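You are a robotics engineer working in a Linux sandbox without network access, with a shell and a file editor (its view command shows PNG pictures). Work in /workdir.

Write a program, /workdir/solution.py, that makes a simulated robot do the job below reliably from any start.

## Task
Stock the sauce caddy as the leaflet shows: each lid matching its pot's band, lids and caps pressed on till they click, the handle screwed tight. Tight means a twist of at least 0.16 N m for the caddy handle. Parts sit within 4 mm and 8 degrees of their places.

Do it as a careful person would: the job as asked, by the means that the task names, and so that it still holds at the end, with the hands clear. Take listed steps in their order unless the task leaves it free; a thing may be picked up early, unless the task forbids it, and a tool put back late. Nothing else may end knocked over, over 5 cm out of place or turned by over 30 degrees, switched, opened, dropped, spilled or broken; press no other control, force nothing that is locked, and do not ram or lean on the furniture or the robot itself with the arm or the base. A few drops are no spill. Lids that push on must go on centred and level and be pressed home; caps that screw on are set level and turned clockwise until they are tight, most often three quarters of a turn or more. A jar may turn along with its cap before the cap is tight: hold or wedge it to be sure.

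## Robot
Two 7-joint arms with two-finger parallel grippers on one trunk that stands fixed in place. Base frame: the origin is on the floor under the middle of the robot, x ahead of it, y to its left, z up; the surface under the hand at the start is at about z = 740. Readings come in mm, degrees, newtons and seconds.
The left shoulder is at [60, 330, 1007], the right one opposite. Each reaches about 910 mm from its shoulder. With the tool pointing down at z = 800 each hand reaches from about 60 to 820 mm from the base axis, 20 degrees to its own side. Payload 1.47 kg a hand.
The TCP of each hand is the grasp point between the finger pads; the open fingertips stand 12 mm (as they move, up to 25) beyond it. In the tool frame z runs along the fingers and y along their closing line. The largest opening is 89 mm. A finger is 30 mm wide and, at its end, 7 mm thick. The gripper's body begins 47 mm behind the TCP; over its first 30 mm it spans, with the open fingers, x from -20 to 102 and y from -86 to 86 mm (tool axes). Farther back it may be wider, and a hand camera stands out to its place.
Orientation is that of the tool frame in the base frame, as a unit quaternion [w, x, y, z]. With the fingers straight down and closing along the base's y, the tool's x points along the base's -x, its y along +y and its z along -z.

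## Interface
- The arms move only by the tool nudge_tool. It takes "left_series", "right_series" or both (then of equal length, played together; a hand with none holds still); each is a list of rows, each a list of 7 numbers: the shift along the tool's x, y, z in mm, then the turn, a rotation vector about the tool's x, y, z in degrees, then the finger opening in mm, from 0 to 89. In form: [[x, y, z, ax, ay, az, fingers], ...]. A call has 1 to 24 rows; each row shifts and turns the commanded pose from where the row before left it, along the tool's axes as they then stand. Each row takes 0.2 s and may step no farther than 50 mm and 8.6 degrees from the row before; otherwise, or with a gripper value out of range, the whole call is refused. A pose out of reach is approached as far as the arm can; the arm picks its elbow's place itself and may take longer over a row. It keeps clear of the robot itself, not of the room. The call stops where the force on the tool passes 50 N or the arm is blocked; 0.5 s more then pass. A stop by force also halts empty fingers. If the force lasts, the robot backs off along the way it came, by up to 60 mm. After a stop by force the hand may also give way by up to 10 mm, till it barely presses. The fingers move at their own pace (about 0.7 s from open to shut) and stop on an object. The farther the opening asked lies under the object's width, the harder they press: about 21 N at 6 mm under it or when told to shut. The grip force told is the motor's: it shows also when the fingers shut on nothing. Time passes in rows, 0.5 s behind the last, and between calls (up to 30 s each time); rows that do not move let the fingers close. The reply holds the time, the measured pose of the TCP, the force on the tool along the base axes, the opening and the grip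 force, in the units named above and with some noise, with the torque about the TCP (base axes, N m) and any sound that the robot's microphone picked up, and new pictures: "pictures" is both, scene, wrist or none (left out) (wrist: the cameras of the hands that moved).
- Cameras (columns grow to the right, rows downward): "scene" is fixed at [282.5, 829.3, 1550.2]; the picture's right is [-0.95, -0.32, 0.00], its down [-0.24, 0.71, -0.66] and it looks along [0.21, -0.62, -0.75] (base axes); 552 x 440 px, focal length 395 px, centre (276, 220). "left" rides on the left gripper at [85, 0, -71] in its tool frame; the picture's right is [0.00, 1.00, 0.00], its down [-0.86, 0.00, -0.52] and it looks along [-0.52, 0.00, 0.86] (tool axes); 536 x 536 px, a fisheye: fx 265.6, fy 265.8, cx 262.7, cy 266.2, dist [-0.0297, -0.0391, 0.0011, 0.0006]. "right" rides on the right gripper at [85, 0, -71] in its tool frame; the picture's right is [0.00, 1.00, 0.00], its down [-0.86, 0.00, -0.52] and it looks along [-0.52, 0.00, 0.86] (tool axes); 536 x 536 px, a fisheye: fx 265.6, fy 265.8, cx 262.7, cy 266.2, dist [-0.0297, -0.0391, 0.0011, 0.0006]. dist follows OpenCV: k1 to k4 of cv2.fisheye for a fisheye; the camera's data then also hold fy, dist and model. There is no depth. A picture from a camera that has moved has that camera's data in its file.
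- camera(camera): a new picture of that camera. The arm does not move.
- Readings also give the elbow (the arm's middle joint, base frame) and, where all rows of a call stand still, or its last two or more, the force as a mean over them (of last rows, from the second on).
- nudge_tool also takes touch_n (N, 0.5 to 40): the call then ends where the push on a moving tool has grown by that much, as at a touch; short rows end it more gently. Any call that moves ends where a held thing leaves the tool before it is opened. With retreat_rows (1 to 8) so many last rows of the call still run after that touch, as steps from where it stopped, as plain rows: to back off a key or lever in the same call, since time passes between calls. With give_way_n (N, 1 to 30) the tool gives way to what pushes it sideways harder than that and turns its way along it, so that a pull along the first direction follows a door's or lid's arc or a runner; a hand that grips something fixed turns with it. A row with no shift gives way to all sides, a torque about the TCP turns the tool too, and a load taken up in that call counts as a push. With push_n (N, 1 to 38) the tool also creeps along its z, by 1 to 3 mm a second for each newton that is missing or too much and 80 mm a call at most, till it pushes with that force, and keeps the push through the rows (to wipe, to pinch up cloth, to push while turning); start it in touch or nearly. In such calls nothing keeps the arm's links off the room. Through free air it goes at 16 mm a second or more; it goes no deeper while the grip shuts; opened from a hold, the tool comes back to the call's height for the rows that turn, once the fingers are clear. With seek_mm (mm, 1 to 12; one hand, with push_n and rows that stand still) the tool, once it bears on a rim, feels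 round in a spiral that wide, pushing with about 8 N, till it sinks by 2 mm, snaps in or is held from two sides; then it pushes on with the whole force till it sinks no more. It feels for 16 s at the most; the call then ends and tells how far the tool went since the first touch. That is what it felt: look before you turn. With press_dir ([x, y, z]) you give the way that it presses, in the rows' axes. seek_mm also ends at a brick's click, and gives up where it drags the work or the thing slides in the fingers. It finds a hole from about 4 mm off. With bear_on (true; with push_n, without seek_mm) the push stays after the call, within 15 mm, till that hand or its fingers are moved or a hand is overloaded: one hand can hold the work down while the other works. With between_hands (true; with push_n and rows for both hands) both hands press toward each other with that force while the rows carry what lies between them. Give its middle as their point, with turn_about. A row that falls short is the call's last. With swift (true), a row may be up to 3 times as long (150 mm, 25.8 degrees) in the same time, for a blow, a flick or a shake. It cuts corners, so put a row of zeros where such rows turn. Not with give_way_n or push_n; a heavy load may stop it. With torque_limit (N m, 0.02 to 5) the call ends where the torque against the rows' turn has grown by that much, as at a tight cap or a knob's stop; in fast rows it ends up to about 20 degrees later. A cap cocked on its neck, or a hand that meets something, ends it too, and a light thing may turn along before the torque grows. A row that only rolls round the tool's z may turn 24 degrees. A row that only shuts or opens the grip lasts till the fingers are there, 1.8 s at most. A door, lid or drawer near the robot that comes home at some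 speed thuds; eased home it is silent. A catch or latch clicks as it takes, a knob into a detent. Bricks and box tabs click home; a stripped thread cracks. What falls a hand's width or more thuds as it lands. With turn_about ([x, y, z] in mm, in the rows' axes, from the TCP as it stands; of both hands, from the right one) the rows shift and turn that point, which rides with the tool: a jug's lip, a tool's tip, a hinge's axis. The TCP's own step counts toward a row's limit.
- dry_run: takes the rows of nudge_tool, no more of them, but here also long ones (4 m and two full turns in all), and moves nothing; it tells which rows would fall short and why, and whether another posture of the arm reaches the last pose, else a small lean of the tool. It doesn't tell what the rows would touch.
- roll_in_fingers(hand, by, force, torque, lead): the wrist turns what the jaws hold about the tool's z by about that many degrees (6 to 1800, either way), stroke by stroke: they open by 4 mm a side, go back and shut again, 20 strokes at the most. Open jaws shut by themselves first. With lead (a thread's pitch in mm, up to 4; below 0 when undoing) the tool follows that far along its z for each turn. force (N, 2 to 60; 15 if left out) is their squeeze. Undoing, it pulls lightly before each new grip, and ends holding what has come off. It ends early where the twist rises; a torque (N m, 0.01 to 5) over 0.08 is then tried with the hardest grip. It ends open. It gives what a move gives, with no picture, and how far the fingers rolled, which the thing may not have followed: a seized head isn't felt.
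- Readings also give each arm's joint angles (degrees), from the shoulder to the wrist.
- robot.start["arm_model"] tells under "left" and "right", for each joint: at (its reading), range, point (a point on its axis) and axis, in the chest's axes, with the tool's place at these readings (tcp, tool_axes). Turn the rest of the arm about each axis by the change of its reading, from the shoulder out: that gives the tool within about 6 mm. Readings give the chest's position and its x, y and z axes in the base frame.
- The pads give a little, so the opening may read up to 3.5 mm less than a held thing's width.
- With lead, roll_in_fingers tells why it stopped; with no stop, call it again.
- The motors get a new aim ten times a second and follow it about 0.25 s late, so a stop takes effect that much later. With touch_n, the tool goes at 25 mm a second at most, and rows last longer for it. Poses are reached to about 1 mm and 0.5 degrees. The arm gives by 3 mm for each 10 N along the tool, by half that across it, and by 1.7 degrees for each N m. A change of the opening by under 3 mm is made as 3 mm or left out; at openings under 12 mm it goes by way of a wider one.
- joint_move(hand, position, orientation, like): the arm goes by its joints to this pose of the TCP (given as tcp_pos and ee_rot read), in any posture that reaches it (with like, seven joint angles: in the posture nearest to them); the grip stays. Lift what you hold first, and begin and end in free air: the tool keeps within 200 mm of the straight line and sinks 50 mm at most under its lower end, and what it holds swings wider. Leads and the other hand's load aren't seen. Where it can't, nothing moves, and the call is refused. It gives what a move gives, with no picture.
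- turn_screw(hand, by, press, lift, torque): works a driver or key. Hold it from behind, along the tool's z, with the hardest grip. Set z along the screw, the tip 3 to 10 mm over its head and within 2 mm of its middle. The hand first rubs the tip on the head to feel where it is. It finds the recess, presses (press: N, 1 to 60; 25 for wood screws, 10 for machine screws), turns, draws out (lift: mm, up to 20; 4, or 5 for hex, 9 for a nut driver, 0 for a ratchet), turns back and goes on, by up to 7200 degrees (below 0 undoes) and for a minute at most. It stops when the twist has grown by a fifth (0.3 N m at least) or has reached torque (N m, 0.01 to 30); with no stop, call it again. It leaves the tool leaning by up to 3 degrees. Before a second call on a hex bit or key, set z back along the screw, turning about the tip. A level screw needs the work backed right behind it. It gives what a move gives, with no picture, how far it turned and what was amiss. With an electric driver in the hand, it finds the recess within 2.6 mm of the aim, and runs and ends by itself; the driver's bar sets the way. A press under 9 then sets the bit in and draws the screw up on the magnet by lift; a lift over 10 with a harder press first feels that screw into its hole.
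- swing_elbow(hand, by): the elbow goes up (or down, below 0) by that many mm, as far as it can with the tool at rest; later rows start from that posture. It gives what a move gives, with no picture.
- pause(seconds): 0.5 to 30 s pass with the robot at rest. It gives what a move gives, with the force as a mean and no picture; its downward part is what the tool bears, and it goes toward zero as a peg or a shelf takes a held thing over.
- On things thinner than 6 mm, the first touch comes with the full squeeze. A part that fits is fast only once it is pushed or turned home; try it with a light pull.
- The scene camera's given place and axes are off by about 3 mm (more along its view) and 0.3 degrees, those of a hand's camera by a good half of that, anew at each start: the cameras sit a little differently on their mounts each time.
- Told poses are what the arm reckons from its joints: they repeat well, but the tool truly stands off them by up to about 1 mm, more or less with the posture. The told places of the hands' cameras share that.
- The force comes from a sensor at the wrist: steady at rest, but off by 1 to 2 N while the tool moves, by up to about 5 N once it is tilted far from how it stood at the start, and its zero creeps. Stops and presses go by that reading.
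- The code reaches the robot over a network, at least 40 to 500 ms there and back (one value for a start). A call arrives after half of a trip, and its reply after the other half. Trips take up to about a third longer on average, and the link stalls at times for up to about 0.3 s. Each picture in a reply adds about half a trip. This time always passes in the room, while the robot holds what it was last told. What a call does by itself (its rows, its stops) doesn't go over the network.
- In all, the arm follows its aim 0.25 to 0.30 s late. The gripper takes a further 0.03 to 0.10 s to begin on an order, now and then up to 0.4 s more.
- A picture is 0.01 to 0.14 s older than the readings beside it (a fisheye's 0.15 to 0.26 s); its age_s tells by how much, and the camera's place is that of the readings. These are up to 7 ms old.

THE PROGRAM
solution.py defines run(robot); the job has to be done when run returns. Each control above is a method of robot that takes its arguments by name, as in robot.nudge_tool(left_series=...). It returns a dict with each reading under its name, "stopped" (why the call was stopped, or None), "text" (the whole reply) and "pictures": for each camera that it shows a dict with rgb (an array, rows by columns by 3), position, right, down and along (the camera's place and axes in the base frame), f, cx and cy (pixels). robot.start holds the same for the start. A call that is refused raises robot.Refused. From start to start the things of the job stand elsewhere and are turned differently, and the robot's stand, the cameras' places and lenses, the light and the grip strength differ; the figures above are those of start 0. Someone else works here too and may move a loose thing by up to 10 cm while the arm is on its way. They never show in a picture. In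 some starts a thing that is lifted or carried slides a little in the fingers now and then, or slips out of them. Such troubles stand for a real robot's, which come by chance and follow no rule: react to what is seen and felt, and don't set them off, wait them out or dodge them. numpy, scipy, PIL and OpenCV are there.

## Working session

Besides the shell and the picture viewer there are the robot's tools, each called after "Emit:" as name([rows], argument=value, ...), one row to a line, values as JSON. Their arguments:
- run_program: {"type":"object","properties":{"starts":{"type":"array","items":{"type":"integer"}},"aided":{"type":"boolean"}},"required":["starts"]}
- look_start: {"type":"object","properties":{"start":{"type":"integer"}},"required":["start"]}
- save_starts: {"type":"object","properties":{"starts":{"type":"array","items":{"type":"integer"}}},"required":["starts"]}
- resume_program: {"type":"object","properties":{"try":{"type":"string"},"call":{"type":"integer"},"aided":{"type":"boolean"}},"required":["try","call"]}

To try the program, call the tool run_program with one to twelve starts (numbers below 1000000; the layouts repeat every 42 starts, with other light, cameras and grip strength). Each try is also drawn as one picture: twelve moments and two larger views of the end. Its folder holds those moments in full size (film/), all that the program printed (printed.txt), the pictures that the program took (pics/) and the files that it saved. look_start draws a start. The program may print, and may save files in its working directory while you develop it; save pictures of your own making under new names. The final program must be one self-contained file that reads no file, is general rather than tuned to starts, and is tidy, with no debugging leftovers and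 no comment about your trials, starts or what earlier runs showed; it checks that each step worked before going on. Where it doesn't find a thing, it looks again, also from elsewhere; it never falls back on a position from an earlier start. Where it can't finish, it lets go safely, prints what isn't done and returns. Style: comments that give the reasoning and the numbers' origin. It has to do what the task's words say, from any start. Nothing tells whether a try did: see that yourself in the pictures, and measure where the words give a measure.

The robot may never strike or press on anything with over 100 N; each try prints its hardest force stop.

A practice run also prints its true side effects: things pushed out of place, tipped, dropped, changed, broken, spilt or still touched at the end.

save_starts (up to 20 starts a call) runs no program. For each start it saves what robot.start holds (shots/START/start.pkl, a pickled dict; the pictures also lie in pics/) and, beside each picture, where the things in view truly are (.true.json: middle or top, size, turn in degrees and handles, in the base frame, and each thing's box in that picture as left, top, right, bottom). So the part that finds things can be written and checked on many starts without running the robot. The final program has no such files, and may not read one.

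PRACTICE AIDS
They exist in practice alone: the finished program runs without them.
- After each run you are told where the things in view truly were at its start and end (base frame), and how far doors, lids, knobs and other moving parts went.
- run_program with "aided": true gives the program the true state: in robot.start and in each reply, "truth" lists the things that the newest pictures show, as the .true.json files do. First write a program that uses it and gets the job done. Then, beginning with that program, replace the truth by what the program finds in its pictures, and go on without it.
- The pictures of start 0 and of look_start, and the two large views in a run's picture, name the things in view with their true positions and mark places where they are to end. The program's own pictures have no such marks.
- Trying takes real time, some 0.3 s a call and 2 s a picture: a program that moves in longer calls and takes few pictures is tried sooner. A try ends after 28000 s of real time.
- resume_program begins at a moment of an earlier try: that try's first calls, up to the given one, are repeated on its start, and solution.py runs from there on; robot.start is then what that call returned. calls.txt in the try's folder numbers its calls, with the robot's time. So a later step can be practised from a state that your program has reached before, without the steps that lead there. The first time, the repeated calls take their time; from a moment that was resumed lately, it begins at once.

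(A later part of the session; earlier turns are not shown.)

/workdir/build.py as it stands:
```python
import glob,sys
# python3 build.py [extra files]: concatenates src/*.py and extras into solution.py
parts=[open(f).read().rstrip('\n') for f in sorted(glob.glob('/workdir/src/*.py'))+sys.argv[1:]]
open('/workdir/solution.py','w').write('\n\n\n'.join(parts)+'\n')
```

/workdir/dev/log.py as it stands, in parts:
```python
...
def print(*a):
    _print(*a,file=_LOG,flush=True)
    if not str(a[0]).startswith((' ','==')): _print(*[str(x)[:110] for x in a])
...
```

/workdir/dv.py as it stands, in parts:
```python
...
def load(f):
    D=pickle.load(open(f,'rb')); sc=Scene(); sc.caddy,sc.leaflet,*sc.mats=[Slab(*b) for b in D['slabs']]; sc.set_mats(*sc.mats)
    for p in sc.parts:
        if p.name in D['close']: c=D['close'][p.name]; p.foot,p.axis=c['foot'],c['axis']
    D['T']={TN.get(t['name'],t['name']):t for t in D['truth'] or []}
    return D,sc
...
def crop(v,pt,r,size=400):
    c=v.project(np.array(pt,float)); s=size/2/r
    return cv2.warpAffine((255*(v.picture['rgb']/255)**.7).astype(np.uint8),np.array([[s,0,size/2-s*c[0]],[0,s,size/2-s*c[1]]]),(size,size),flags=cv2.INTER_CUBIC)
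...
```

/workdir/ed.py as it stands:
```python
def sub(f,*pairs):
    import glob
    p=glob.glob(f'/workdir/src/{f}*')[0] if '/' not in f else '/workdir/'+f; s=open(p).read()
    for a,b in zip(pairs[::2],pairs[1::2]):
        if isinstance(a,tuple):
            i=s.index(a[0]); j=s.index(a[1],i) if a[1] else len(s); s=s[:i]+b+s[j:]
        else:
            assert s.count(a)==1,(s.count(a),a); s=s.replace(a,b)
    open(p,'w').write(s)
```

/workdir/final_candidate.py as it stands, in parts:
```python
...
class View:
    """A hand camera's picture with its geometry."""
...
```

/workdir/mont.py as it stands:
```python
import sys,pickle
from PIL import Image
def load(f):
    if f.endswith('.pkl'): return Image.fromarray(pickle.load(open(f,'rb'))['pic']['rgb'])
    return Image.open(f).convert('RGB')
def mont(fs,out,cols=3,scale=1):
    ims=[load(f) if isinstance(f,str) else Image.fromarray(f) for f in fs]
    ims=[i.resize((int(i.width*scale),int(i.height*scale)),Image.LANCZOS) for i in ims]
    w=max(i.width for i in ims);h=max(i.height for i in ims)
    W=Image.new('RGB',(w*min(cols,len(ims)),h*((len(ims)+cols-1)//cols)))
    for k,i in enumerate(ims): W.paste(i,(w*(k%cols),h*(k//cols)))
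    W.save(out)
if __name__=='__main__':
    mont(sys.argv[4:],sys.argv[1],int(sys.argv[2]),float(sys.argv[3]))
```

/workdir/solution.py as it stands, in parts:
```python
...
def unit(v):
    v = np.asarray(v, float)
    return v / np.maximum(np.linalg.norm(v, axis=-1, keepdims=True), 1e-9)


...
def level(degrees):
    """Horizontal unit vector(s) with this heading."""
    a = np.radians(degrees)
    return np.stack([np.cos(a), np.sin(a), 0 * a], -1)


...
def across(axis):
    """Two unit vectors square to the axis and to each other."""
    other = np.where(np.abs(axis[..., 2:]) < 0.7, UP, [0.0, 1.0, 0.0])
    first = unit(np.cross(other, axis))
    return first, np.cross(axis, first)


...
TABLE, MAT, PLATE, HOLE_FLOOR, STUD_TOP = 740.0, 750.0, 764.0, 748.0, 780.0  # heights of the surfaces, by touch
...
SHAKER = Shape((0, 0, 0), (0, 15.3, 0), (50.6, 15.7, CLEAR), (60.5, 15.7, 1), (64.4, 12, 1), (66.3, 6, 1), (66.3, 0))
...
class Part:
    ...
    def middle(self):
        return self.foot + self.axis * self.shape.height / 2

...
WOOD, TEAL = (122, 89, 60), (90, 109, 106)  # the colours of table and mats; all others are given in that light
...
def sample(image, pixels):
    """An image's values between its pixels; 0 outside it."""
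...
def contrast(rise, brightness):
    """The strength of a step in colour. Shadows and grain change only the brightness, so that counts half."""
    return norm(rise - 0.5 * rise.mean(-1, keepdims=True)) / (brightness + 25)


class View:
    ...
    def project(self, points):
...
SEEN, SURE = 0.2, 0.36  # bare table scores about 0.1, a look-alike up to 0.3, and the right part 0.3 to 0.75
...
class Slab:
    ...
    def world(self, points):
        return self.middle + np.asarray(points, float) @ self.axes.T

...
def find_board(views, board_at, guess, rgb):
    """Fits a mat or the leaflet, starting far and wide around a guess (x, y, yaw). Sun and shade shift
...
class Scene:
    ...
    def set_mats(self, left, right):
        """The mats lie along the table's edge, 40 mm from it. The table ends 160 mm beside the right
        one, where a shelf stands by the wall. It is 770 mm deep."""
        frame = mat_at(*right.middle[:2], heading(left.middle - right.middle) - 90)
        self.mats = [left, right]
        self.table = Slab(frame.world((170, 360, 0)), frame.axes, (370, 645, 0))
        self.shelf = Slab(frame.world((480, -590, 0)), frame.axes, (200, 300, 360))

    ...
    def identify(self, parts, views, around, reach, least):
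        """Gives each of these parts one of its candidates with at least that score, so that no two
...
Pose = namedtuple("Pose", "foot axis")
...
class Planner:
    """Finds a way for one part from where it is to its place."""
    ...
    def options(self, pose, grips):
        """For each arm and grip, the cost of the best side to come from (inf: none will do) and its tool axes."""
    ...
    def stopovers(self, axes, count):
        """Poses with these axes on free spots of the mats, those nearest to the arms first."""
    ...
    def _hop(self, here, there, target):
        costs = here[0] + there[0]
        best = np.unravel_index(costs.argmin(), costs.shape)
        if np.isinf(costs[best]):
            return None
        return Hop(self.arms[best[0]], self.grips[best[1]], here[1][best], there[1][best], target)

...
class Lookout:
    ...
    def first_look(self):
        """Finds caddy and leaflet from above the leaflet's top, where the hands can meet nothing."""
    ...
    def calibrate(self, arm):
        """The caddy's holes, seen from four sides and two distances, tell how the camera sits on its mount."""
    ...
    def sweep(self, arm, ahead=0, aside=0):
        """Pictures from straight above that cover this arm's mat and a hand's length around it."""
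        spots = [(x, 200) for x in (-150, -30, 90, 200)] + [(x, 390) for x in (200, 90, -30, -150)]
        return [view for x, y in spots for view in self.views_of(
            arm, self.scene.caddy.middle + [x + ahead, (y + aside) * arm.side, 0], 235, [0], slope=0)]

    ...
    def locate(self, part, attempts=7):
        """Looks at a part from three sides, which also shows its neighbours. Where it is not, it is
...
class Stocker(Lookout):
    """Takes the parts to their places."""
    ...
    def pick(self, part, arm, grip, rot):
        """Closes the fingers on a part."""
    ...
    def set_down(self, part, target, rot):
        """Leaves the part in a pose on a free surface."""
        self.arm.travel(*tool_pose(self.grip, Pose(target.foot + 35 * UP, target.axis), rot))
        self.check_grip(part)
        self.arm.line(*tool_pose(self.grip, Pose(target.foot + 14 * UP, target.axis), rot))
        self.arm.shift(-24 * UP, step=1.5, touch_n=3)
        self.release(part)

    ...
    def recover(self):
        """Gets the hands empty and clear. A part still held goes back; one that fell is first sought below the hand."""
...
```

View /workdir/v/ends.png

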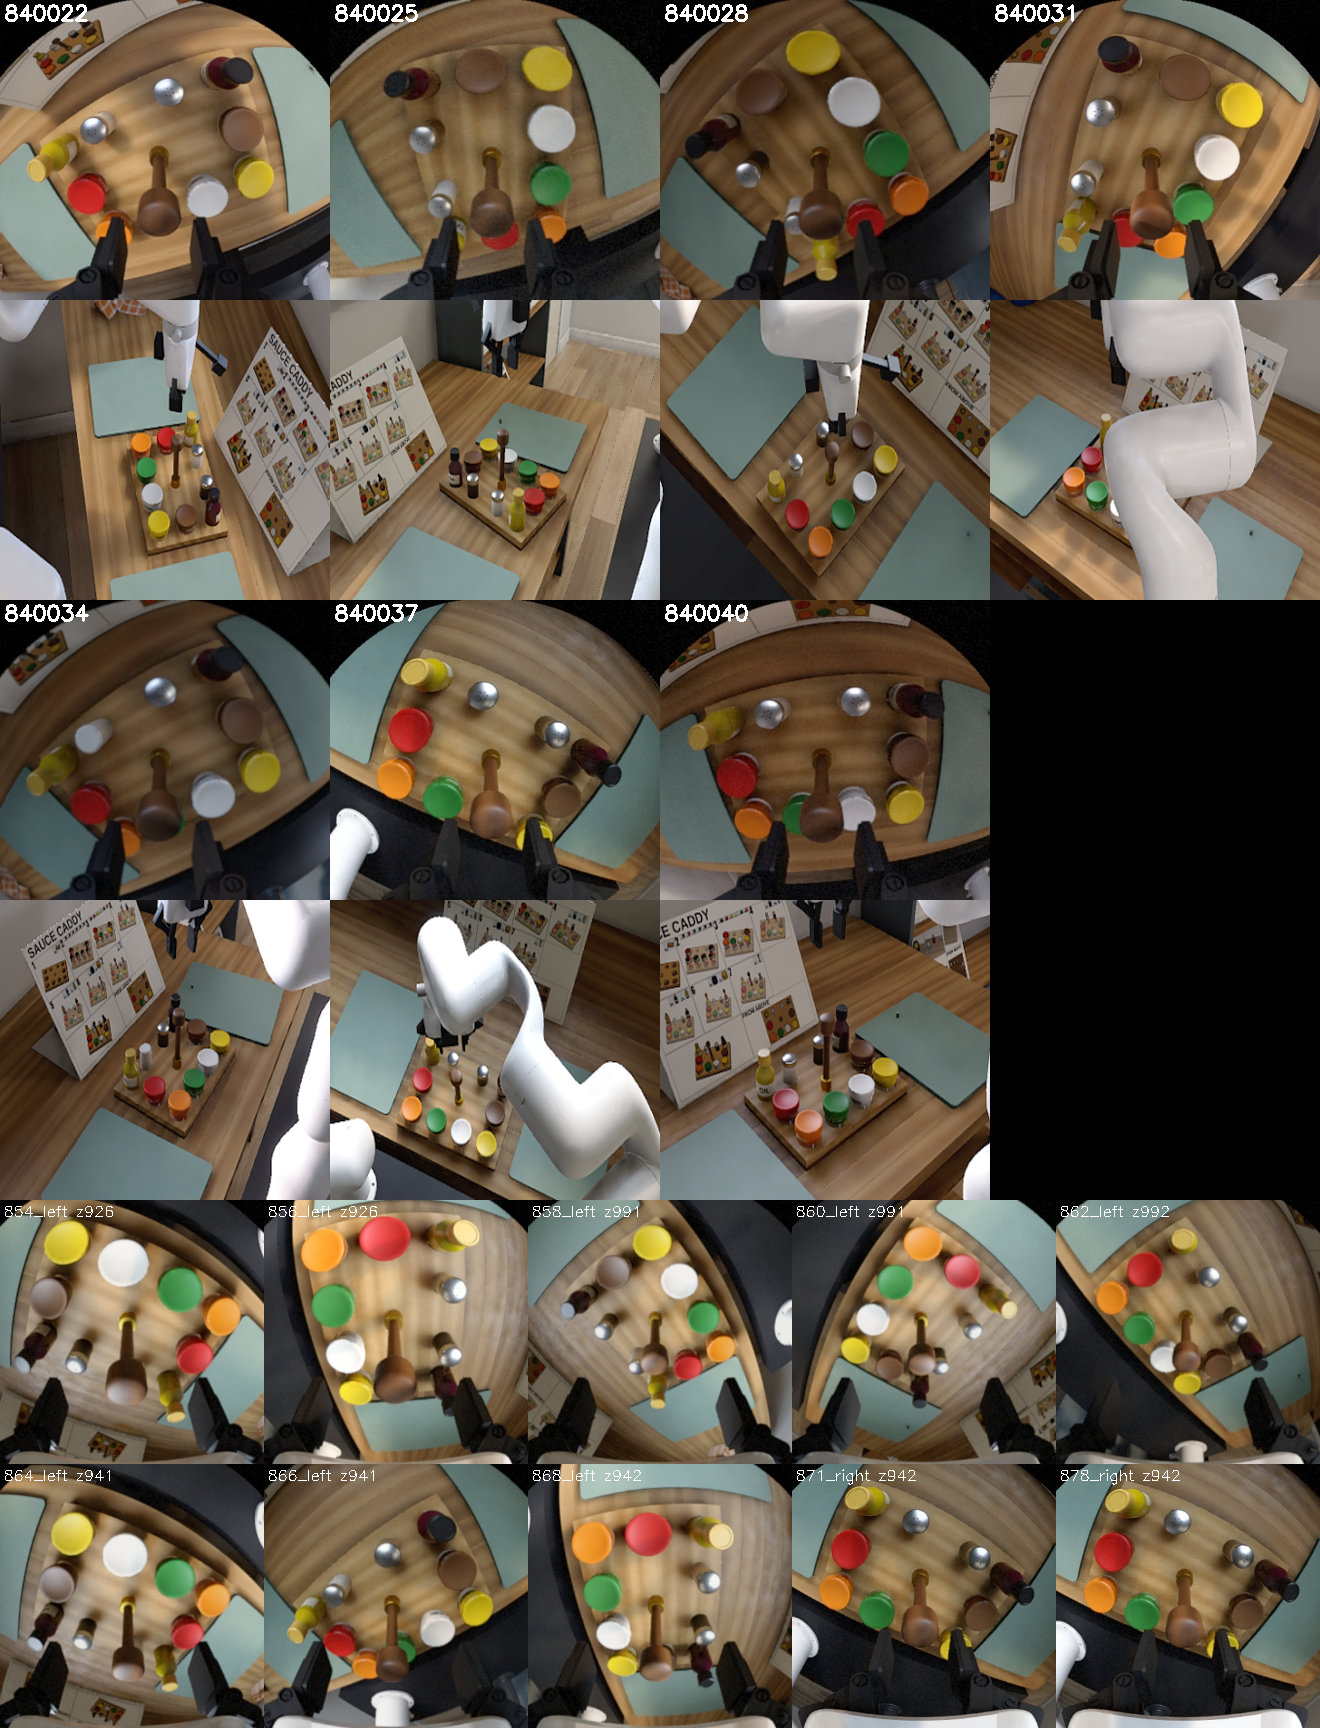

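```bash
cd /workdir; cat > t39.py <<'E'
from dv import *
import json
R='/workdir/runs/044_start840034'
F=sorted(glob.glob(R+'/pics/*t.png'),key=lambda f:int(os.path.basename(f).split('_')[0]))
def V(f,w=89):
    p=json.load(open(f[:-3]+'json')); p={k:np.array(v) if isinstance(v,list) else v for k,v in p.items()}; p['rgb']=cv2.imread(f)[...,::-1].copy()
    tool=np.array([p[k] for k in('right','down','along')]).T@View.AXES
    return View(p,p['position']-tool@View.PLACE,w,np.zeros(6))
if __name__=='__main__':
    S=[f for f in F if 470<=int(os.path.basename(f).split('_')[0])<=590]
    print(' '.join(f"{os.path.basename(f)[:-4]}{V(f).tcp.astype(int)}" for f in S))
    ims=[crop(V(F[-1]),(508,66,790),45,330)]
    cv2.imwrite('v/a.png',np.hstack(ims)[...,::-1])
E
python3 t39.py
```

```text
484_right[ 391 -414  862] 488_right[ 461 -384  862] 492_right[ 401 -338  862] 496_right[ 418 -378  793] 501_right[424 -84 886] 504_right[422 -84 834] 509_right[422 -83 831] 525_left[424 338 890] 527_left[485 386 890] 529_left[415 415 890] 533_left[441 379 852] 542_left[424  25 925] 544_left[428  30 926] 546_left[424 337 890] 548_left[485 384 890] 550_left[414 413 890] 556_left[426 359 820] 562_left[512  53 916] 564_left[513  52 834] 570_left[513  53 858] 575_right[ 426 -297  889] 577_right[ 485 -246  890] 579_right[ 412 -221  890] 583_right[ 441 -255  852] 588_right[500 -23 912] 590_right[499 -24 830]
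```

View /workdir/v/a.png

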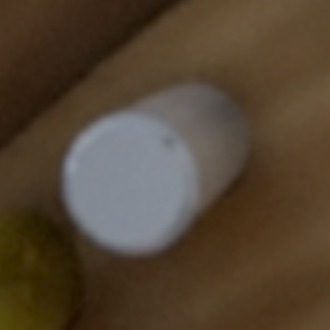

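```bash
cd /workdir && cat > t40.py <<'E'
from t39 import *
G={int(os.path.basename(f).split('_')[0]):f for f in F}
ims=[crop(V(G[n]),pt,r,300) for n,pt,r in [(533,(443,380,785),60),(546,(443,375,775),60),(548,(443,375,775),60),(550,(443,375,775),60),(556,(435,368,775),80),(562,(510,60,895),90),(564,(510,60,815),90),(570,(508,66,785),60)]]
cv2.imwrite('v/a.png',np.vstack([np.hstack(ims[:4]),np.hstack(ims[4:])])[...,::-1])
E
python3 t40.py; grep -n "SHAKER = " -B1 -A3 src/10_shapes.py; sed -n 1,148p src/30_match.py
```

```text
122-LID = Shape((0, 0, 0), (0, 27.9, 0), (11, 28, 0), (11, 0))
123:SHAKER = Shape((0, 0, 0), (0, 15.3, 0), (50.6, 15.7, CLEAR), (60.5, 15.7, 1), (64.4, 12, 1), (66.3, 6, 1), (66.3, 0))
124-CRUET = Shape((0, 0, 0), (0, 19.6, 0), (62, 19.6, 0), (79.5, 8.6, 0), (94, 8.6, 0), (94, 0))
125-CAP = Shape((15, 0, 1), (15, 10.3, 1), (0, 10.3, 0), (0, 13.1, 0), (17.8, 13.3, 0), (17.8, 0))
126-HANDLE = Shape((0, 0, 1), (0, 11.2, 1), (19.8, 11.2, 1), (19.8, 7, 0), (107.6, 7, 0), (116.5, 15.4, 0),
# ---------------------------------------------------------------- finding a part

Sighting = namedtuple("Sighting", "score foot axis")
SEEN, SURE = 0.2, 0.36  # bare table scores about 0.1, a look-alike up to 0.3, and the right part 0.3 to 0.75


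class Matcher:
    """Fits one part to a few views. A ground, where one is given, is a function that tells the height
    of what lies under some points; the part is then taken to rest on it."""

    def __init__(self, part, views, others=()):
        self.shape, self.views, self.layers = part.shape, views, []
        self.random = np.random.default_rng(0)
        self.standing = [UP, -UP] if self.shape is CAP else [UP]  # a cap looks quite different on its head
        for view in views:
            free = view.free_of(other for other in others
                                if norm(other.middle - view.eye) < norm(part.middle - view.eye))
            layers = np.dstack([view.likeness(rgb) for rgb in part.colours] + [free])
            if self.shape is POT:  # only the chopped contents are grainy, which tells a pot from its lid
                layers[..., 2] *= 0.4 + 0.8 * unpack(view.grain)
            else:
                layers[..., 0] *= 1.1 - 0.8 * unpack(view.grain)
            self.layers.append((layers, free))

    def score(self, feet, axes, blur=0.0):
        """0 to 1 for each pose: a third each for the right colours inside its outline, for their
        ending at the outline, and for edges that run along it. Blur (0 to 1) forgives a few pixels."""
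        sums = np.zeros((4, len(feet)))
        for view, (layers, _) in zip(self.views, self.layers):
            near = 1 / norm(feet + axes * self.shape.height / 2 - view.eye) ** 2
            points, area, skins = self.shape.surface(feet, axes, view.eye)
            seen = sample(layers, view.project(points))
            sums[0] += near * np.sum(area * seen[..., -1] * seen[:, np.arange(len(skins)), skins], 1)
            sums[1] += near * np.sum(area * (0.1 + 0.9 * seen[..., -1]), 1)
            edges = self.shape.edges(feet, axes, view.eye)
            pixels, normals, scale = view.trace(edges.points, edges.along, edges.over)
            behind, ahead = (sample(layers, pixels + side * (1.5 + 2 * blur) * normals) for side in (-1, 1))
            rows, (cos, sin) = np.arange(len(pixels)), normals.T
            change = ((behind - ahead)[rows, edges.behind] * (edges.behind != CLEAR)
                      + (ahead - behind)[rows, edges.ahead] * (edges.ahead != CLEAR))
            doubled = np.array([cos * cos - sin * sin, 2 * cos * sin])
            line = np.sum(sample(view.lines, pixels).reshape(-1, 2, 2).T * doubled[:, None], 0)
            value = np.minimum(change, 1) + [1 - blur, blur] @ line * np.where(edges.behind == edges.ahead, 1.6, 1)
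            length = edges.length * scale * norm(edges.points - view.eye)
            free = behind[:, -1] * ahead[:, -1]
            sums[2] += near * np.bincount(edges.pose, length * free * value, len(feet))
            sums[3] += near * np.bincount(edges.pose, length * (0.1 + 0.9 * free), len(feet))
        return (sums[0] / (sums[1] + 1e-9) + sums[2] / (sums[3] + 1e-9)) / 3

    def climb(self, middles, axes, ground=None, keep=5, shift=(5, 5, 5), lean=15, rounds=9):
        """Random ascent in shrinking steps (mm and degrees) from the best few of the
        given poses. Returns where each ended, the best first."""
        half = self.shape.height / 2

        def judge(middles, axes, blur):
            feet = middles - axes * half
            if ground:
                shell = self.shape.shell(feet, axes)
                feet[:, 2] += (ground(shell) - shell[..., 2]).max(1)
            return self.score(feet, axes, blur), feet + axes * half

        scores, middles = judge(middles, axes, 1)
        chosen = []
        for i in np.argsort(-scores):
            if len(chosen) < keep and all(norm(middles[i] - middles[j]) > 3 * shift[0] or angle(axes[i], axes[j]) > 40
                                          for j in chosen):
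                chosen.append(i)
        middles, axes, brood = middles[chosen], axes[chosen], 24
        for size in np.geomspace(1, 0.12, rounds):
            noise = self.random.normal(size=(2, len(chosen), brood, 3)) * size
            noise[:, :, 0] = 0
            noise[1, :, :brood // 3] = 0
            axes = unit(axes[:, None] + np.radians(lean) * noise[1]).reshape(-1, 3)
            scores, middles = judge((middles[:, None] + noise[0] * shift).reshape(-1, 3), axes, size)
            best = scores.reshape(-1, brood).argmax(1) + brood * np.arange(len(chosen))
            scores, middles, axes = scores[best], middles[best], axes[best]
        return [Sighting(scores[i], middles[i] - axes[i] * half, axes[i]) for i in np.argsort(-scores)]

    def blobs(self, grid, likely, count):
        """Points of a level grid where the views show a patch of one of the part's colours, so many for each."""
        total, weights = 0, 1e-14
        for view, (layers, _) in zip(self.views, self.layers):
            seen = sample(layers, view.project(grid))
            weight = seen[..., -1:] / norm(grid - view.eye)[..., None] ** 4
            total, weights = total + weight * seen[..., :-1], weights + weight
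        spots, width = [], 0.5 * self.shape.radius / norm(grid[1, 0] - grid[0, 0])
        for patch in np.moveaxis(total / weights, -1, 0)[::-1]:
            blob = (gaussian_filter(patch, width) - 0.8 * gaussian_filter(patch, 2.5 * width)) * likely(grid)
            peaks = (blob == cv2.dilate(blob, np.ones((13, 13), np.uint8))) & (blob > 1.25 / count * blob.max())
            spots += [spot for spot in grid[peaks][np.argsort(-blob[peaks])[:count]]
                      if all(norm(spot - other) > 15 for other in spots)]
        return spots

    def poses_at(self, spot):
        """Middles and axes of the ways in which the part could stand, lean or lie at a spot."""
        slim = self.shape.height > 4 * self.shape.radius
        lying = level(np.arange(0, 360, 12 if slim else 30))
        axes = np.concatenate([self.standing * 3, lying, unit(lying[::2] + UP)])
        along = np.linspace(-0.42, 0.42, 5 if slim else 3) * self.shape.height
        middles = spot + along[:, None, None] * axes + self.random.normal(size=(len(along), len(axes), 3)) * 2
        return middles.reshape(-1, 3), np.tile(axes, (len(along), 1))

    def polish(self, foot, axis, shift=(5, 5, 2), lean=5):
        """Least squares on the edges, to a fraction of a pixel; shift and lean tell how far the pose may be off."""
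        start, sideways, change = (foot, axis), np.array(across(axis)), np.zeros(5)
        prior = np.diag(1 / np.array([*shift, lean, lean]) ** 2)
        half = self.shape.height / 2
        for reach in (3, 2.5, 2, 2):
            rows = []
            for view, (_, free) in zip(self.views, self.layers):
                edges = self.shape.edges(foot[None], axis[None], view.eye, exact=True)
                pixels, normals, scale = view.trace(edges.points, edges.along, edges.over)
                found, weight = view.seek_edges(pixels, normals, reach, free)
                arms = edges.points - foot - axis * half
                moves = [*np.eye(3), *(np.cross(np.radians(np.cross(axis, way)), arms) for way in sideways)]
                ends = [view.project(edges.points + move) for move in moves] + [found]
                rows.append([np.sum((end - pixels) * normals, 1) for end in ends]
                            + [weight * np.minimum(1, edges.length * scale / 4)])
            *slopes, miss, weight = np.concatenate(rows, 1)
            slopes, step = np.array(slopes), np.zeros(5)
            for _ in range(6):
                trust = weight / (1 + ((miss - step @ slopes) / (reach / 3)) ** 2)
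                step = np.linalg.solve(slopes * trust @ slopes.T + prior, slopes * trust @ miss - prior @ change)
            change += step
            axis = unit(start[1] + np.radians(change[3:]) @ sideways)
            foot = start[0] + change[:3] + (start[1] - axis) * half
        return Sighting(self.score(foot[None], axis[None])[0], foot, axis)


def hollow_up(cap, views):
    """Whether a standing cap shows its hollow. That is about a third as bright as the brim, while a top is even."""
    face = cap.middle + cap.axis * np.sign(cap.axis[2]) * cap.shape.height / 2
    rays = level(np.arange(0, 360, 15))[:, :2] @ np.array(across(cap.axis))
    inside, brim = (np.array([32 * sample(view.image, view.project(face + radius * rays)).mean(1) + 10
                              for view in views]) for radius in (8, 11.3))
    return np.median(inside / brim) < 0.75


def plane_grid(low, high, height, cell):
    x, y = np.meshgrid(np.arange(low[0], high[0], cell), np.arange(low[1], high[1], cell), indexing="ij")
    return np.stack([x, y, np.full(x.shape, height)], -1)


def nearest_views(views, point, count):
    """The views that show the surroundings of a point best and from closest by."""
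    around = point + 30 * level(np.arange(0, 360, 45))
    costs = [norm(view.eye - point) - 600 * sample(view.free, view.project(around)).mean() for view in views]
    return [views[i] for i in np.argsort(costs)[:count]]
```

View /workdir/v/a.png

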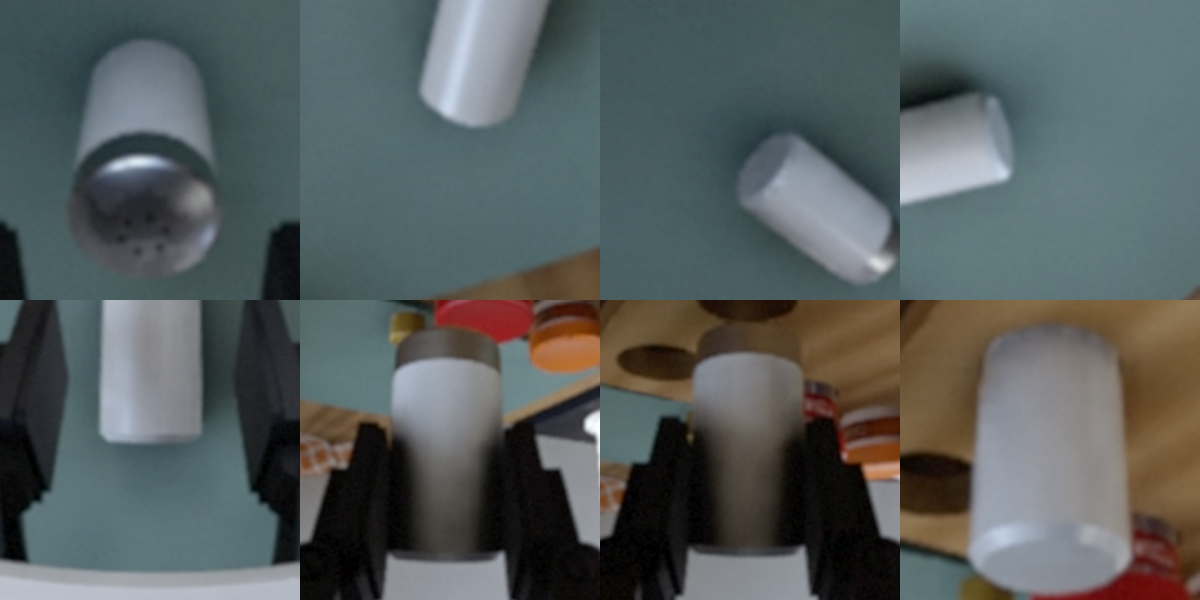

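```bash
cd /workdir
sed -n 1,11p src/20_view.py; sed -n 28,110p src/20_view.py; python3 - <<'E'
import json
for n in (21,33,36,39):
    T={t['name']:t for f in ('scene','left','right') for t in (lambda d:d if isinstance(d,list) else d.get('things',d))(json.load(open(f'/workdir/shots/{n}/pics/000_{f}.true.json')))}
    print(n,[(k,t['centre'],t.get('tilt')) for k,t in T.items() if 'shaker' in k])
E
```

```text
# ---------------------------------------------------------------- pictures

WOOD, TEAL = (122, 89, 60), (90, 109, 106)  # the colours of table and mats; all others are given in that light
PAPER = (190, 178, 168)


def tip_depth(opening):
    """How far the fingertips stand beyond the TCP: they swing on links 55 mm long."""
    return np.sqrt(55.0 ** 2 - (opening / 2 - 9) ** 2) - 29.9


def pack(image):
    """Values within +-8 as 16-bit numbers, since some dozens of views are kept at a time."""
    return np.round(np.clip(image, -8, 8) * 4000).astype(np.int16)


def unpack(values):
    return values / np.float32(4000) if values.dtype == np.int16 else values


def sample(image, pixels):
    """An image's values between its pixels; 0 outside it."""
    count = pixels.size // 2
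    flat = np.zeros((count // 512 + 1, 512, 2), np.float32)  # remap takes no very long rows
    flat.reshape(-1, 2)[:count] = pixels.reshape(-1, 2)
    values = cv2.remap(image, flat, None, cv2.INTER_LINEAR).reshape(-1, *image.shape[2:])
    return unpack(values[:count]).reshape(pixels.shape[:-1] + image.shape[2:])


def tone(rgb):
    """A colour as two opponent values that do not change with the light, and its log brightness."""
    red, green, blue = np.moveaxis(np.asarray(rgb, np.float32), -1, 0)
    mean = (red + green + blue) / 3
    return np.stack([0.707 * (red - green) / mean, 0.408 * (red + green - 2 * blue) / mean, np.log(mean)], -1)


def contrast(rise, brightness):
    """The strength of a step in colour. Shadows and grain change only the brightness, so that counts half."""
    return norm(rise - 0.5 * rise.mean(-1, keepdims=True)) / (brightness + 25)


class View:
    """A hand camera's picture with its geometry."""

    PLACE = np.array([85.0, 0.0, -70.5])  # the camera's nominal place and axes in the tool frame
    AXES = np.array([[0.0, 1.0, 0.0], [-0.856, 0.0, -0.517], [-0.517, 0.0, 0.856]])

    def __init__(self, picture, tcp, opening, mount):
        self.picture, self.tcp = picture, np.array(tcp)
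        self.tool = np.array([picture[name] for name in ("right", "down", "along")]).T @ self.AXES
        self.remount(mount)
        # What shows the room: the rows above the gripper's body, within the fisheye's circle, less the fingers.
        self.image = cv2.GaussianBlur(picture["rgb"][:420].astype(np.float32), (0, 0), 0.7)
        centre = round(picture["cx"]), round(picture["cy"])
        free = cv2.circle(np.zeros(self.image.shape[:2], np.uint8), centre, 260, 1, -1)
        free[-1] = 0
        for box in finger_boxes(opening):
            corners = self.project(self.tcp + box_points(*box, 15) @ self.tool.T)
            cv2.fillConvexPoly(free, cv2.convexHull(np.round(corners).astype(np.int32)), 0)
        self.free = cv2.erode(free, np.ones((5, 5), np.uint8)).astype(np.float32)
        self.tones = pack(self._balance())
        self.common = self._commonness()
        self.lines, self.grain = map(pack, self._structure())
        self.image = pack(self.image / 32)

    def _balance(self):
        """Each pixel's tone under even white light. Wood and mats fill most of every picture, so
        they tell the camera's colour cast and how the light falls."""
        rgb = self.image + 8  # keeps the grain in the darkest places from looking like colour
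        off = np.log(rgb[::4, ::4]) - np.log([WOOD, TEAL])[:, None, None]
        lit, cast = off.mean(3), np.zeros(3)
        off -= lit[..., None]
        for width in (0.12, 0.08, 0.06):
            weight = np.exp(-0.5 * (norm(off - cast) / width) ** 2) * self.free[::4, ::4]
            cast = np.tensordot(weight, off, 3) / (weight.sum() + 10)
        lit, weight = (weight * lit).sum(0), weight.sum(0)
        overall = lit.sum() / (weight.sum() + 1)
        light = (cv2.GaussianBlur(lit, (0, 0), 8) + 0.02 * overall) / (cv2.GaussianBlur(weight, (0, 0), 8) + 0.02)
        return tone(rgb / np.exp(cast) / np.exp(cv2.resize(light, rgb.shape[1::-1]))[..., None])

    def _commonness(self):
        """How often each pixel's tone occurs in this picture, as a density."""
        cell = np.array([0.04, 0.04, 0.15])
        cells = np.clip((unpack(self.tones) - [-1, -0.8, 2]) / cell, 0, [71, 63, 31]).astype(int)
        index, shape = tuple(np.moveaxis(cells, -1, 0)), (72, 64, 32)
        counts = np.bincount(np.ravel_multi_index(index, shape).ravel(), self.free.ravel(), np.prod(shape))
        return (gaussian_filter(counts.reshape(shape), 0.6) / (counts.sum() * cell.prod())).astype(np.float16)[index]

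    def _structure(self):
        """From the structure tensor: each pixel's edge as (cos, sin) of twice its normal's angle, scaled
        by how well it stands out, sharp and blurred; and how grainy the picture is there, 0 to 1."""
        scale = 4 * (cv2.GaussianBlur(self.image.mean(2), (0, 0), 2)[..., None] + 25)
        vivid = self.image - 0.5 * self.image.mean(2, keepdims=True)  # a change of colour counts more than one of light
        dx, dy = (cv2.Sobel(vivid, -1, *order) / scale for order in ((1, 0), (0, 1)))
21 [('small salt shaker', [584.0, 548.0, 756.0], 90), ('small pepper shaker', [593.0, -270.0, 783.0], 0)]
33 [('small salt shaker', [589.0, 564.0, 756.0], 90), ('small pepper shaker', [594.0, -121.0, 783.0], 0)]
36 [('small salt shaker', [494.0, 480.0, 783.0], 0), ('small pepper shaker', [501.0, -403.0, 756.0], 90)]
39 [('small salt shaker', [628.0, 274.0, 783.0], 0), ('small pepper shaker', [624.0, -128.0, 770.0], 58)]
```

```bash
cd /workdir && cp -r src src_044 && python3 - <<'E'
from ed import sub
sub('30','''def plane_grid(low''','''def steel_lead(shaker, matcher):
    """Above 0 where a fallen shaker's steel cap is at the end taken for its top. Steel can look as white as
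    the salt, but it mirrors the room, while the body looks the same all along. The cap begins 17 mm from the middle."""
    rays = level(np.arange(0, 360, 10))[:, :2] @ np.array(across(shaker.axis))
    points = shaker.middle + 15 * rays[:, None, None] + np.outer([1, -1], [9, 22, 25])[..., None] * shaker.axis
    steps = []
    for view, (_, free) in zip(matcher.views, matcher.layers):
        pixels = view.project(points[rays @ unit(view.eye - shaker.middle) > 0.4])
        body, ends = np.split(32 * sample(view.image, pixels), [1], 2)
        steps.append(contrast(ends - body, body.mean(-1)).mean(2)[sample(free, pixels).min((1, 2)) > 0.5])
    steps = np.concatenate(steps)
    return np.median(steps[:, 0] - steps[:, 1]) if len(steps) else 0


def plane_grid(low''')
E
cat > dev/shk.py <<'E'
def _run(robot):
    s=Stocker(robot); _S[0]=s; sc=s.scene; rng=np.random.default_rng(int(robot.start['left_tcp_pos'][0]*10))
    s.first_look(); views=[v for a in s.arms[::-1] for v in s.calibrate(a)+s.sweep(a)]; x,y,_=sc.caddy.middle
    sc.set_mats(*[find_board(views,mat_at,(x-20,y+310*a.side,0),TEAL) for a in s.arms]); sc.identify(sc.parts,views,sc.caddy.middle,700,0.6*SEEN)
    for p in sc.parts:
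        if p.shape is not SHAKER: continue
        for i in range(5 if 'salt' in p.name else 3):
            try:
                s.part=p
                if not s.locate(p): break
                pl=Planner(sc,s.arms,p); here=pl.options(Pose(p.foot,p.axis),pl.grips)
                poses=pl.stopovers(level(rng.uniform(0,360,5)),3)
                for a in level(rng.uniform(0,360,3)):
                    m=sc.caddy.world((rng.uniform(-70,70),38,0)); m[2]=PLATE+15.7
                    if i%2: poses.insert(0,Pose(m-sc.caddy.axes[:,0]*33*np.sign(a[0]),sc.caddy.axes[:,0]*np.sign(a[0])))
                h=next(filter(None,(pl._hop(here,pl.options(q,pl.grips),q) for q in poses)),None)
                if not h or i==(4 if 'salt' in p.name else 2): break
                s.pick(p,h.arm,h.grip,h.take); s.set_down(p,h.target,h.leave)
            except Trouble as t: print('  T',t); s.recover()
E
python3 build.py dev/log.py dev/shk.py
```

```text
(no output)
```

Emit:
run_program(starts=[21,33,63,75,840034,36], aided=true)

```text
start 21: the program ran to its end; ended at 564 s after 225 calls; force stops 0; side effects: none; picture: runs/045_start21/film.png
truly, at the start (base frame, mm): sauce caddy middle [532.0, 38.0, 760.0], turned -177.0 degrees; carrot pot middle [398.0, 391.0, 773.0], turned 18.0 degrees; celery pot middle [500.0, 560.0, 764.0], turned -3.0 degrees; onion pot middle [435.0, -310.0, 773.0], turned -90.0 degrees; garlic pot middle [598.0, -348.0, 773.0], turned -22.0 degrees; tomato pot middle [581.0, 402.0, 773.0], turned -49.0 degrees; walnut pot middle [435.0, -230.0, 773.0], turned -90.0 degrees; oil cruet middle [753.0, 329.0, 787.0], turned 112.0 degrees; vinegar cruet middle [706.0, -345.0, 797.0], turned -5.0 degrees; small salt shaker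 middle [584.0, 548.0, 756.0], turned -179.0 degrees; small pepper shaker middle [593.0, -270.0, 783.0], turned -90.0 degrees; orange pot lid middle [497.0, 388.0, 756.0], turned -91.0 degrees; green pot lid middle [422.0, 282.0, 756.0], turned -171.0 degrees; white pot lid middle [513.0, -230.0, 756.0], turned -90.0 degrees; yellow pot lid middle [409.0, -140.0, 756.0], turned 107.0 degrees; red pot lid middle [393.0, 521.0, 752.0], turned 178.0 degrees
truly, at the end (base frame, mm): sauce caddy middle [532.0, 38.0, 760.0], turned -177.0 degrees; carrot pot middle [398.0, 391.0, 773.0], turned 18.0 degrees; celery pot middle [500.0, 560.0, 764.0], turned -3.0 degrees; onion pot middle [435.0, -310.0, 773.0], turned -90.0 degrees; garlic pot middle [598.0, -348.0, 773.0], turned -22.0 degrees; tomato pot middle [581.0, 402.0, 773.0], turned -49.0 degrees; walnut pot middle [435.0, -230.0, 773.0], turned -90.0 degrees; oil cruet middle [753.0, 329.0, 787.0], turned 112.0 degrees; vinegar cruet middle [706.0, -345.0, 797.0], turned -5.0 degrees; small salt shaker middle [595.0, 2.0, 780.0], turned 93.0 degrees; small pepper shaker middle [513.0, -1.0, 780.0], turned 93.0 degrees; orange pot lid middle [497.0, 388.0, 756.0], turned -91.0 degrees; green pot lid middle [422.0, 282.0, 756.0], turned -171.0 degrees; white pot lid middle [513.0, -230.0, 756.0], turned -90.0 degrees; yellow pot lid middle [409.0, -140.0, 756.0], turned 107.0 degrees; red pot lid middle [393.0, 521.0, 752.0], turned 178.0 degrees
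END 225 543.8575327396393 77.793618235

start 33: the program ran to its end; ended at 478 s after 227 calls; force stops 0; side effects: none; picture: runs/045_start33/film.png
truly, at the start (base frame, mm): sauce caddy middle [554.0, 81.0, 760.0], turned -88.0 degrees; carrot pot middle [435.0, 390.0, 773.0], turned -90.0 degrees; celery pot middle [587.0, 425.0, 773.0], turned -94.0 degrees; onion pot middle [422.0, -349.0, 773.0], turned 49.0 degrees; garlic pot middle [513.0, -150.0, 773.0], turned -90.0 degrees; tomato pot middle [536.0, 277.0, 773.0], turned 94.0 degrees; walnut pot middle [435.0, -230.0, 773.0], turned -90.0 degrees; oil cruet middle [650.0, 356.0, 797.0], turned -70.0 degrees; vinegar cruet middle [758.0, -242.0, 787.0], turned -103.0 degrees; small salt shaker middle [589.0, 564.0, 756.0], turned 2.0 degrees; small pepper shaker middle [594.0, -121.0, 783.0], turned -36.0 degrees; orange pot lid middle [513.0, 390.0, 756.0], turned -90.0 degrees; green pot lid middle [387.0, 295.0, 754.0], turned -15.0 degrees; white pot lid middle [513.0, -230.0, 756.0], turned -90.0 degrees; yellow pot lid middle [435.0, -150.0, 756.0], turned -90.0 degrees; red pot lid middle [433.0, 523.0, 754.0], turned 91.0 degrees
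truly, at the end (base frame, mm): sauce caddy middle [554.0, 81.0, 760.0], turned -88.0 degrees; carrot pot middle [435.0, 390.0, 773.0], turned -90.0 degrees; celery pot middle [587.0, 425.0, 773.0], turned -94.0 degrees; onion pot middle [422.0, -349.0, 773.0], turned 49.0 degrees; garlic pot middle [513.0, -150.0, 773.0], turned -90.0 degrees; tomato pot middle [536.0, 277.0, 773.0], turned 94.0 degrees; walnut pot middle [435.0, -230.0, 773.0], turned -90.0 degrees; oil cruet middle [650.0, 356.0, 797.0], turned -70.0 degrees; vinegar cruet middle [758.0, -242.0, 787.0], turned -103.0 degrees; small salt shaker middle [601.0, 91.0, 780.0], turned -177.0 degrees; small pepper shaker middle [589.0, 25.0, 780.0], turned 2.0 degrees; orange pot lid middle [513.0, 390.0, 756.0], turned -90.0 degrees; green pot lid middle [387.0, 295.0, 754.0], turned -15.0 degrees; white pot lid middle [513.0, -230.0, 756.0], turned -90.0 degrees; yellow pot lid middle [435.0, -150.0, 756.0], turned -90.0 degrees; red pot lid middle [433.0, 523.0, 754.0], turned 91.0 degrees
END 227 500.08965587615967 80.036271249

start 63: the program ran to its end; ended at 488 s after 230 calls; force stops 0; side effects: none; picture: runs/045_start63/film.png
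truly, at the start (base frame, mm): sauce caddy middle [532.0, 38.0, 760.0], turned -177.0 degrees; carrot pot middle [398.0, 391.0, 773.0], turned 18.0 degrees; celery pot middle [500.0, 560.0, 764.0], turned -3.0 degrees; onion pot middle [435.0, -310.0, 773.0], turned -90.0 degrees; garlic pot middle [598.0, -348.0, 773.0], turned -22.0 degrees; tomato pot middle [581.0, 402.0, 773.0], turned -49.0 degrees; walnut pot middle [435.0, -230.0, 773.0], turned -90.0 degrees; oil cruet middle [753.0, 329.0, 787.0], turned 112.0 degrees; vinegar cruet middle [706.0, -345.0, 797.0], turned -5.0 degrees; small salt shaker middle [584.0, 548.0, 756.0], turned -179.0 degrees; small pepper shaker middle [593.0, -270.0, 783.0], turned -90.0 degrees; orange pot lid middle [497.0, 388.0, 756.0], turned -91.0 degrees; green pot lid middle [422.0, 282.0, 756.0], turned -171.0 degrees; white pot lid middle [513.0, -230.0, 756.0], turned -90.0 degrees; yellow pot lid middle [409.0, -140.0, 756.0], turned 107.0 degrees; red pot lid middle [393.0, 521.0, 752.0], turned 178.0 degrees
truly, at the end (base frame, mm): sauce caddy middle [532.0, 38.0, 760.0], turned -177.0 degrees; carrot pot middle [398.0, 391.0, 773.0], turned 18.0 degrees; celery pot middle [500.0, 560.0, 764.0], turned -3.0 degrees; onion pot middle [435.0, -310.0, 773.0], turned -90.0 degrees; garlic pot middle [598.0, -348.0, 773.0], turned -22.0 degrees; tomato pot middle [581.0, 402.0, 773.0], turned -49.0 degrees; walnut pot middle [435.0, -230.0, 773.0], turned -90.0 degrees; oil cruet middle [753.0, 329.0, 787.0], turned 112.0 degrees; vinegar cruet middle [706.0, -345.0, 797.0], turned -5.0 degrees; small salt shaker middle [491.0, -3.0, 780.0], turned -86.0 degrees; small pepper shaker middle [540.0, 465.0,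 766.0], turned -43.0 degrees; orange pot lid middle [497.0, 388.0, 756.0], turned -91.0 degrees; green pot lid middle [422.0, 282.0, 756.0], turned -171.0 degrees; white pot lid middle [513.0, -230.0, 756.0], turned -90.0 degrees; yellow pot lid middle [409.0, -140.0, 756.0], turned 107.0 degrees; red pot lid middle [393.0, 521.0, 752.0], turned 178.0 degrees
END 230 490.5937740802765 69.532046388

start 75: the program ran to its end; ended at 780 s after 327 calls; force stops 0; side effects: none; picture: runs/045_start75/film.png
truly, at the start (base frame, mm): sauce caddy middle [554.0, 81.0, 760.0], turned -88.0 degrees; carrot pot middle [435.0, 390.0, 773.0], turned -90.0 degrees; celery pot middle [587.0, 425.0, 773.0], turned -94.0 degrees; onion pot middle [422.0, -349.0, 773.0], turned 49.0 degrees; garlic pot middle [513.0, -150.0, 773.0], turned -90.0 degrees; tomato pot middle [536.0, 277.0, 773.0], turned 94.0 degrees; walnut pot middle [435.0, -230.0, 773.0], turned -90.0 degrees; oil cruet middle [650.0, 356.0, 797.0], turned -70.0 degrees; vinegar cruet middle [758.0, -242.0, 787.0], turned -103.0 degrees; small salt shaker middle [589.0, 564.0, 756.0], turned 2.0 degrees; small pepper shaker middle [594.0, -121.0, 783.0], turned -36.0 degrees; orange pot lid middle [513.0, 390.0, 756.0], turned -90.0 degrees; green pot lid middle [387.0, 295.0, 754.0], turned -15.0 degrees; white pot lid middle [513.0, -230.0, 756.0], turned -90.0 degrees; yellow pot lid middle [435.0, -150.0, 756.0], turned -90.0 degrees; red pot lid middle [433.0, 523.0, 754.0], turned 91.0 degrees
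truly, at the end (base frame, mm): sauce caddy middle [554.0, 81.0, 760.0], turned -88.0 degrees; carrot pot middle [435.0, 390.0, 773.0], turned -90.0 degrees; celery pot middle [587.0, 425.0, 773.0], turned -94.0 degrees; onion pot middle [422.0, -349.0, 773.0], turned 49.0 degrees; garlic pot middle [513.0, -150.0, 773.0], turned -90.0 degrees; tomato pot middle [536.0, 277.0, 773.0], turned 94.0 degrees; walnut pot middle [435.0, -230.0, 773.0], turned -90.0 degrees; oil cruet middle [650.0, 356.0, 797.0], turned -70.0 degrees; vinegar cruet middle [758.0, -242.0, 787.0], turned -103.0 degrees; small salt shaker middle [596.0, 20.0, 780.0], turned 2.0 degrees; small pepper shaker middle [594.0, 94.0, 780.0], turned -178.0 degrees; orange pot lid middle [513.0, 390.0, 756.0], turned -90.0 degrees; green pot lid middle [387.0, 295.0, 754.0], turned -15.0 degrees; white pot lid middle [513.0, -230.0, 756.0], turned -90.0 degrees; yellow pot lid middle [435.0, -150.0, 756.0], turned -90.0 degrees; red pot lid middle [433.0, 523.0, 754.0], turned 91.0 degrees
END 326 783.4419989585876 177.472750978

start 840034: the program ran to its end; ended at 1408 s after 525 calls; force stops 0; side effects: none; picture: runs/045_start840034/film.png
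truly, at the start (base frame, mm): sauce caddy middle [428.0, 27.0, 760.0], turned -95.0 degrees; carrot pot middle [285.0, 340.0, 773.0], turned -90.0 degrees; celery pot middle [396.0, 458.0, 773.0], turned -13.0 degrees; onion pot middle [271.0, -374.0, 773.0], turned 127.0 degrees; garlic pot middle [355.0, -211.0, 773.0], turned -85.0 degrees; tomato pot middle [348.0, 252.0, 773.0], turned 120.0 degrees; walnut pot middle [248.0, -281.0, 773.0], turned -99.0 degrees; oil cruet middle [604.0, 447.0, 787.0], turned -149.0 degrees; vinegar cruet middle [536.0, -221.0, 797.0], turned 16.0 degrees; small salt shaker middle [443.0, 380.0, 783.0], turned -90.0 degrees; small pepper shaker middle [441.0, -255.0, 783.0], turned -170.0 degrees; orange pot lid middle [363.0, 340.0, 756.0], turned -90.0 degrees; green pot lid middle [243.0, 239.0, 755.0], turned -154.0 degrees; white pot lid middle [362.0, -291.0, 756.0], turned -85.0 degrees; yellow pot lid middle [239.0, -183.0, 753.0], turned 62.0 degrees; red pot lid middle [265.0, 466.0, 754.0], turned -103.0 degrees
truly, at the end (base frame, mm): sauce caddy middle [428.0, 27.0, 760.0], turned -95.0 degrees; carrot pot middle [285.0, 340.0, 773.0], turned -90.0 degrees; celery pot middle [396.0, 459.0, 773.0], turned -13.0 degrees; onion pot middle [271.0, -374.0, 773.0], turned 127.0 degrees; garlic pot middle [355.0, -211.0, 773.0], turned -85.0 degrees; tomato pot middle [348.0, 252.0, 773.0], turned 120.0 degrees; walnut pot middle [248.0, -281.0, 773.0], turned -99.0 degrees; oil cruet middle [604.0, 447.0, 787.0], turned -149.0 degrees; vinegar cruet middle [536.0, -221.0, 797.0], turned 16.0 degrees; small salt shaker middle [462.0, -27.0, 780.0], turned -4.0 degrees; small pepper shaker middle [464.0, 42.0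, 780.0], turned -5.0 degrees; orange pot lid middle [363.0, 340.0, 756.0], turned -90.0 degrees; green pot lid middle [243.0, 239.0, 754.0], turned -155.0 degrees; white pot lid middle [362.0, -291.0, 756.0], turned -85.0 degrees; yellow pot lid middle [239.0, -183.0, 753.0], turned 62.0 degrees; red pot lid middle [265.0, 466.0, 754.0], turned -103.0 degrees
END 525 1361.8329205513 357.892956294

start 36: the program ran to its end; ended at 427 s after 217 calls; force stops 0; side effects: none; picture: runs/045_start36/film.png
truly, at the start (base frame, mm): sauce caddy middle [450.0, 80.0, 760.0], turned -164.0 degrees; carrot pot middle [342.0, 379.0, 773.0], turned -91.0 degrees; celery pot middle [421.0, 458.0, 773.0], turned -91.0 degrees; onion pot middle [302.0, -378.0, 771.0], turned -165.0 degrees; garlic pot middle [413.0, -150.0, 773.0], turned -90.0 degrees; tomato pot middle [500.0, 393.0, 773.0], turned 101.0 degrees; walnut pot middle [335.0, -230.0, 773.0], turned -90.0 degrees; oil cruet middle [608.0, 415.0, 797.0], turned 118.0 degrees; vinegar cruet middle [548.0, -123.0, 797.0], turned 35.0 degrees; small salt shaker middle [494.0, 480.0, 783.0], turned -97.0 degrees; small pepper shaker middle [501.0, -403.0, 756.0], turned 0.0 degrees; orange pot lid middle [420.0, 378.0, 756.0], turned -91.0 degrees; green pot lid middle [368.0, 281.0, 756.0], turned -4.0 degrees; white pot lid middle [413.0, -230.0, 756.0], turned -90.0 degrees; yellow pot lid middle [313.0, -150.0, 756.0], turned 80.0 degrees; red pot lid middle [313.0, 456.0, 756.0], turned 18.0 degrees
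truly, at the end (base frame, mm): sauce caddy middle [450.0, 80.0, 760.0], turned -164.0 degrees; carrot pot middle [342.0, 379.0, 773.0], turned -91.0 degrees; celery pot middle [421.0, 458.0, 773.0], turned -91.0 degrees; onion pot middle [302.0, -378.0, 771.0], turned -165.0 degrees; garlic pot middle [413.0, -150.0, 773.0], turned -90.0 degrees; tomato pot middle [500.0, 393.0, 773.0], turned 101.0 degrees; walnut pot middle [335.0, -230.0, 773.0], turned -90.0 degrees; oil cruet middle [608.0, 415.0, 797.0], turned 118.0 degrees; vinegar cruet middle [548.0, -123.0, 797.0], turned 35.0 degrees; small salt shaker middle [436.0, 38.0, 780.0], turned 106.0 degrees; small pepper shaker middle [521.0, 298.0, 766.0], turned -77.0 degrees; orange pot lid middle [420.0, 378.0, 756.0], turned -91.0 degrees; green pot lid middle [368.0, 281.0, 756.0], turned -4.0 degrees; white pot lid middle [413.0, -230.0, 756.0], turned -90.0 degrees; yellow pot lid middle [313.0, -150.0, 756.0], turned 80.0 degrees; red pot lid middle [313.0, 456.0, 756.0], turned 18.0 degrees
END 217 445.51096534729004 67.665844533
```

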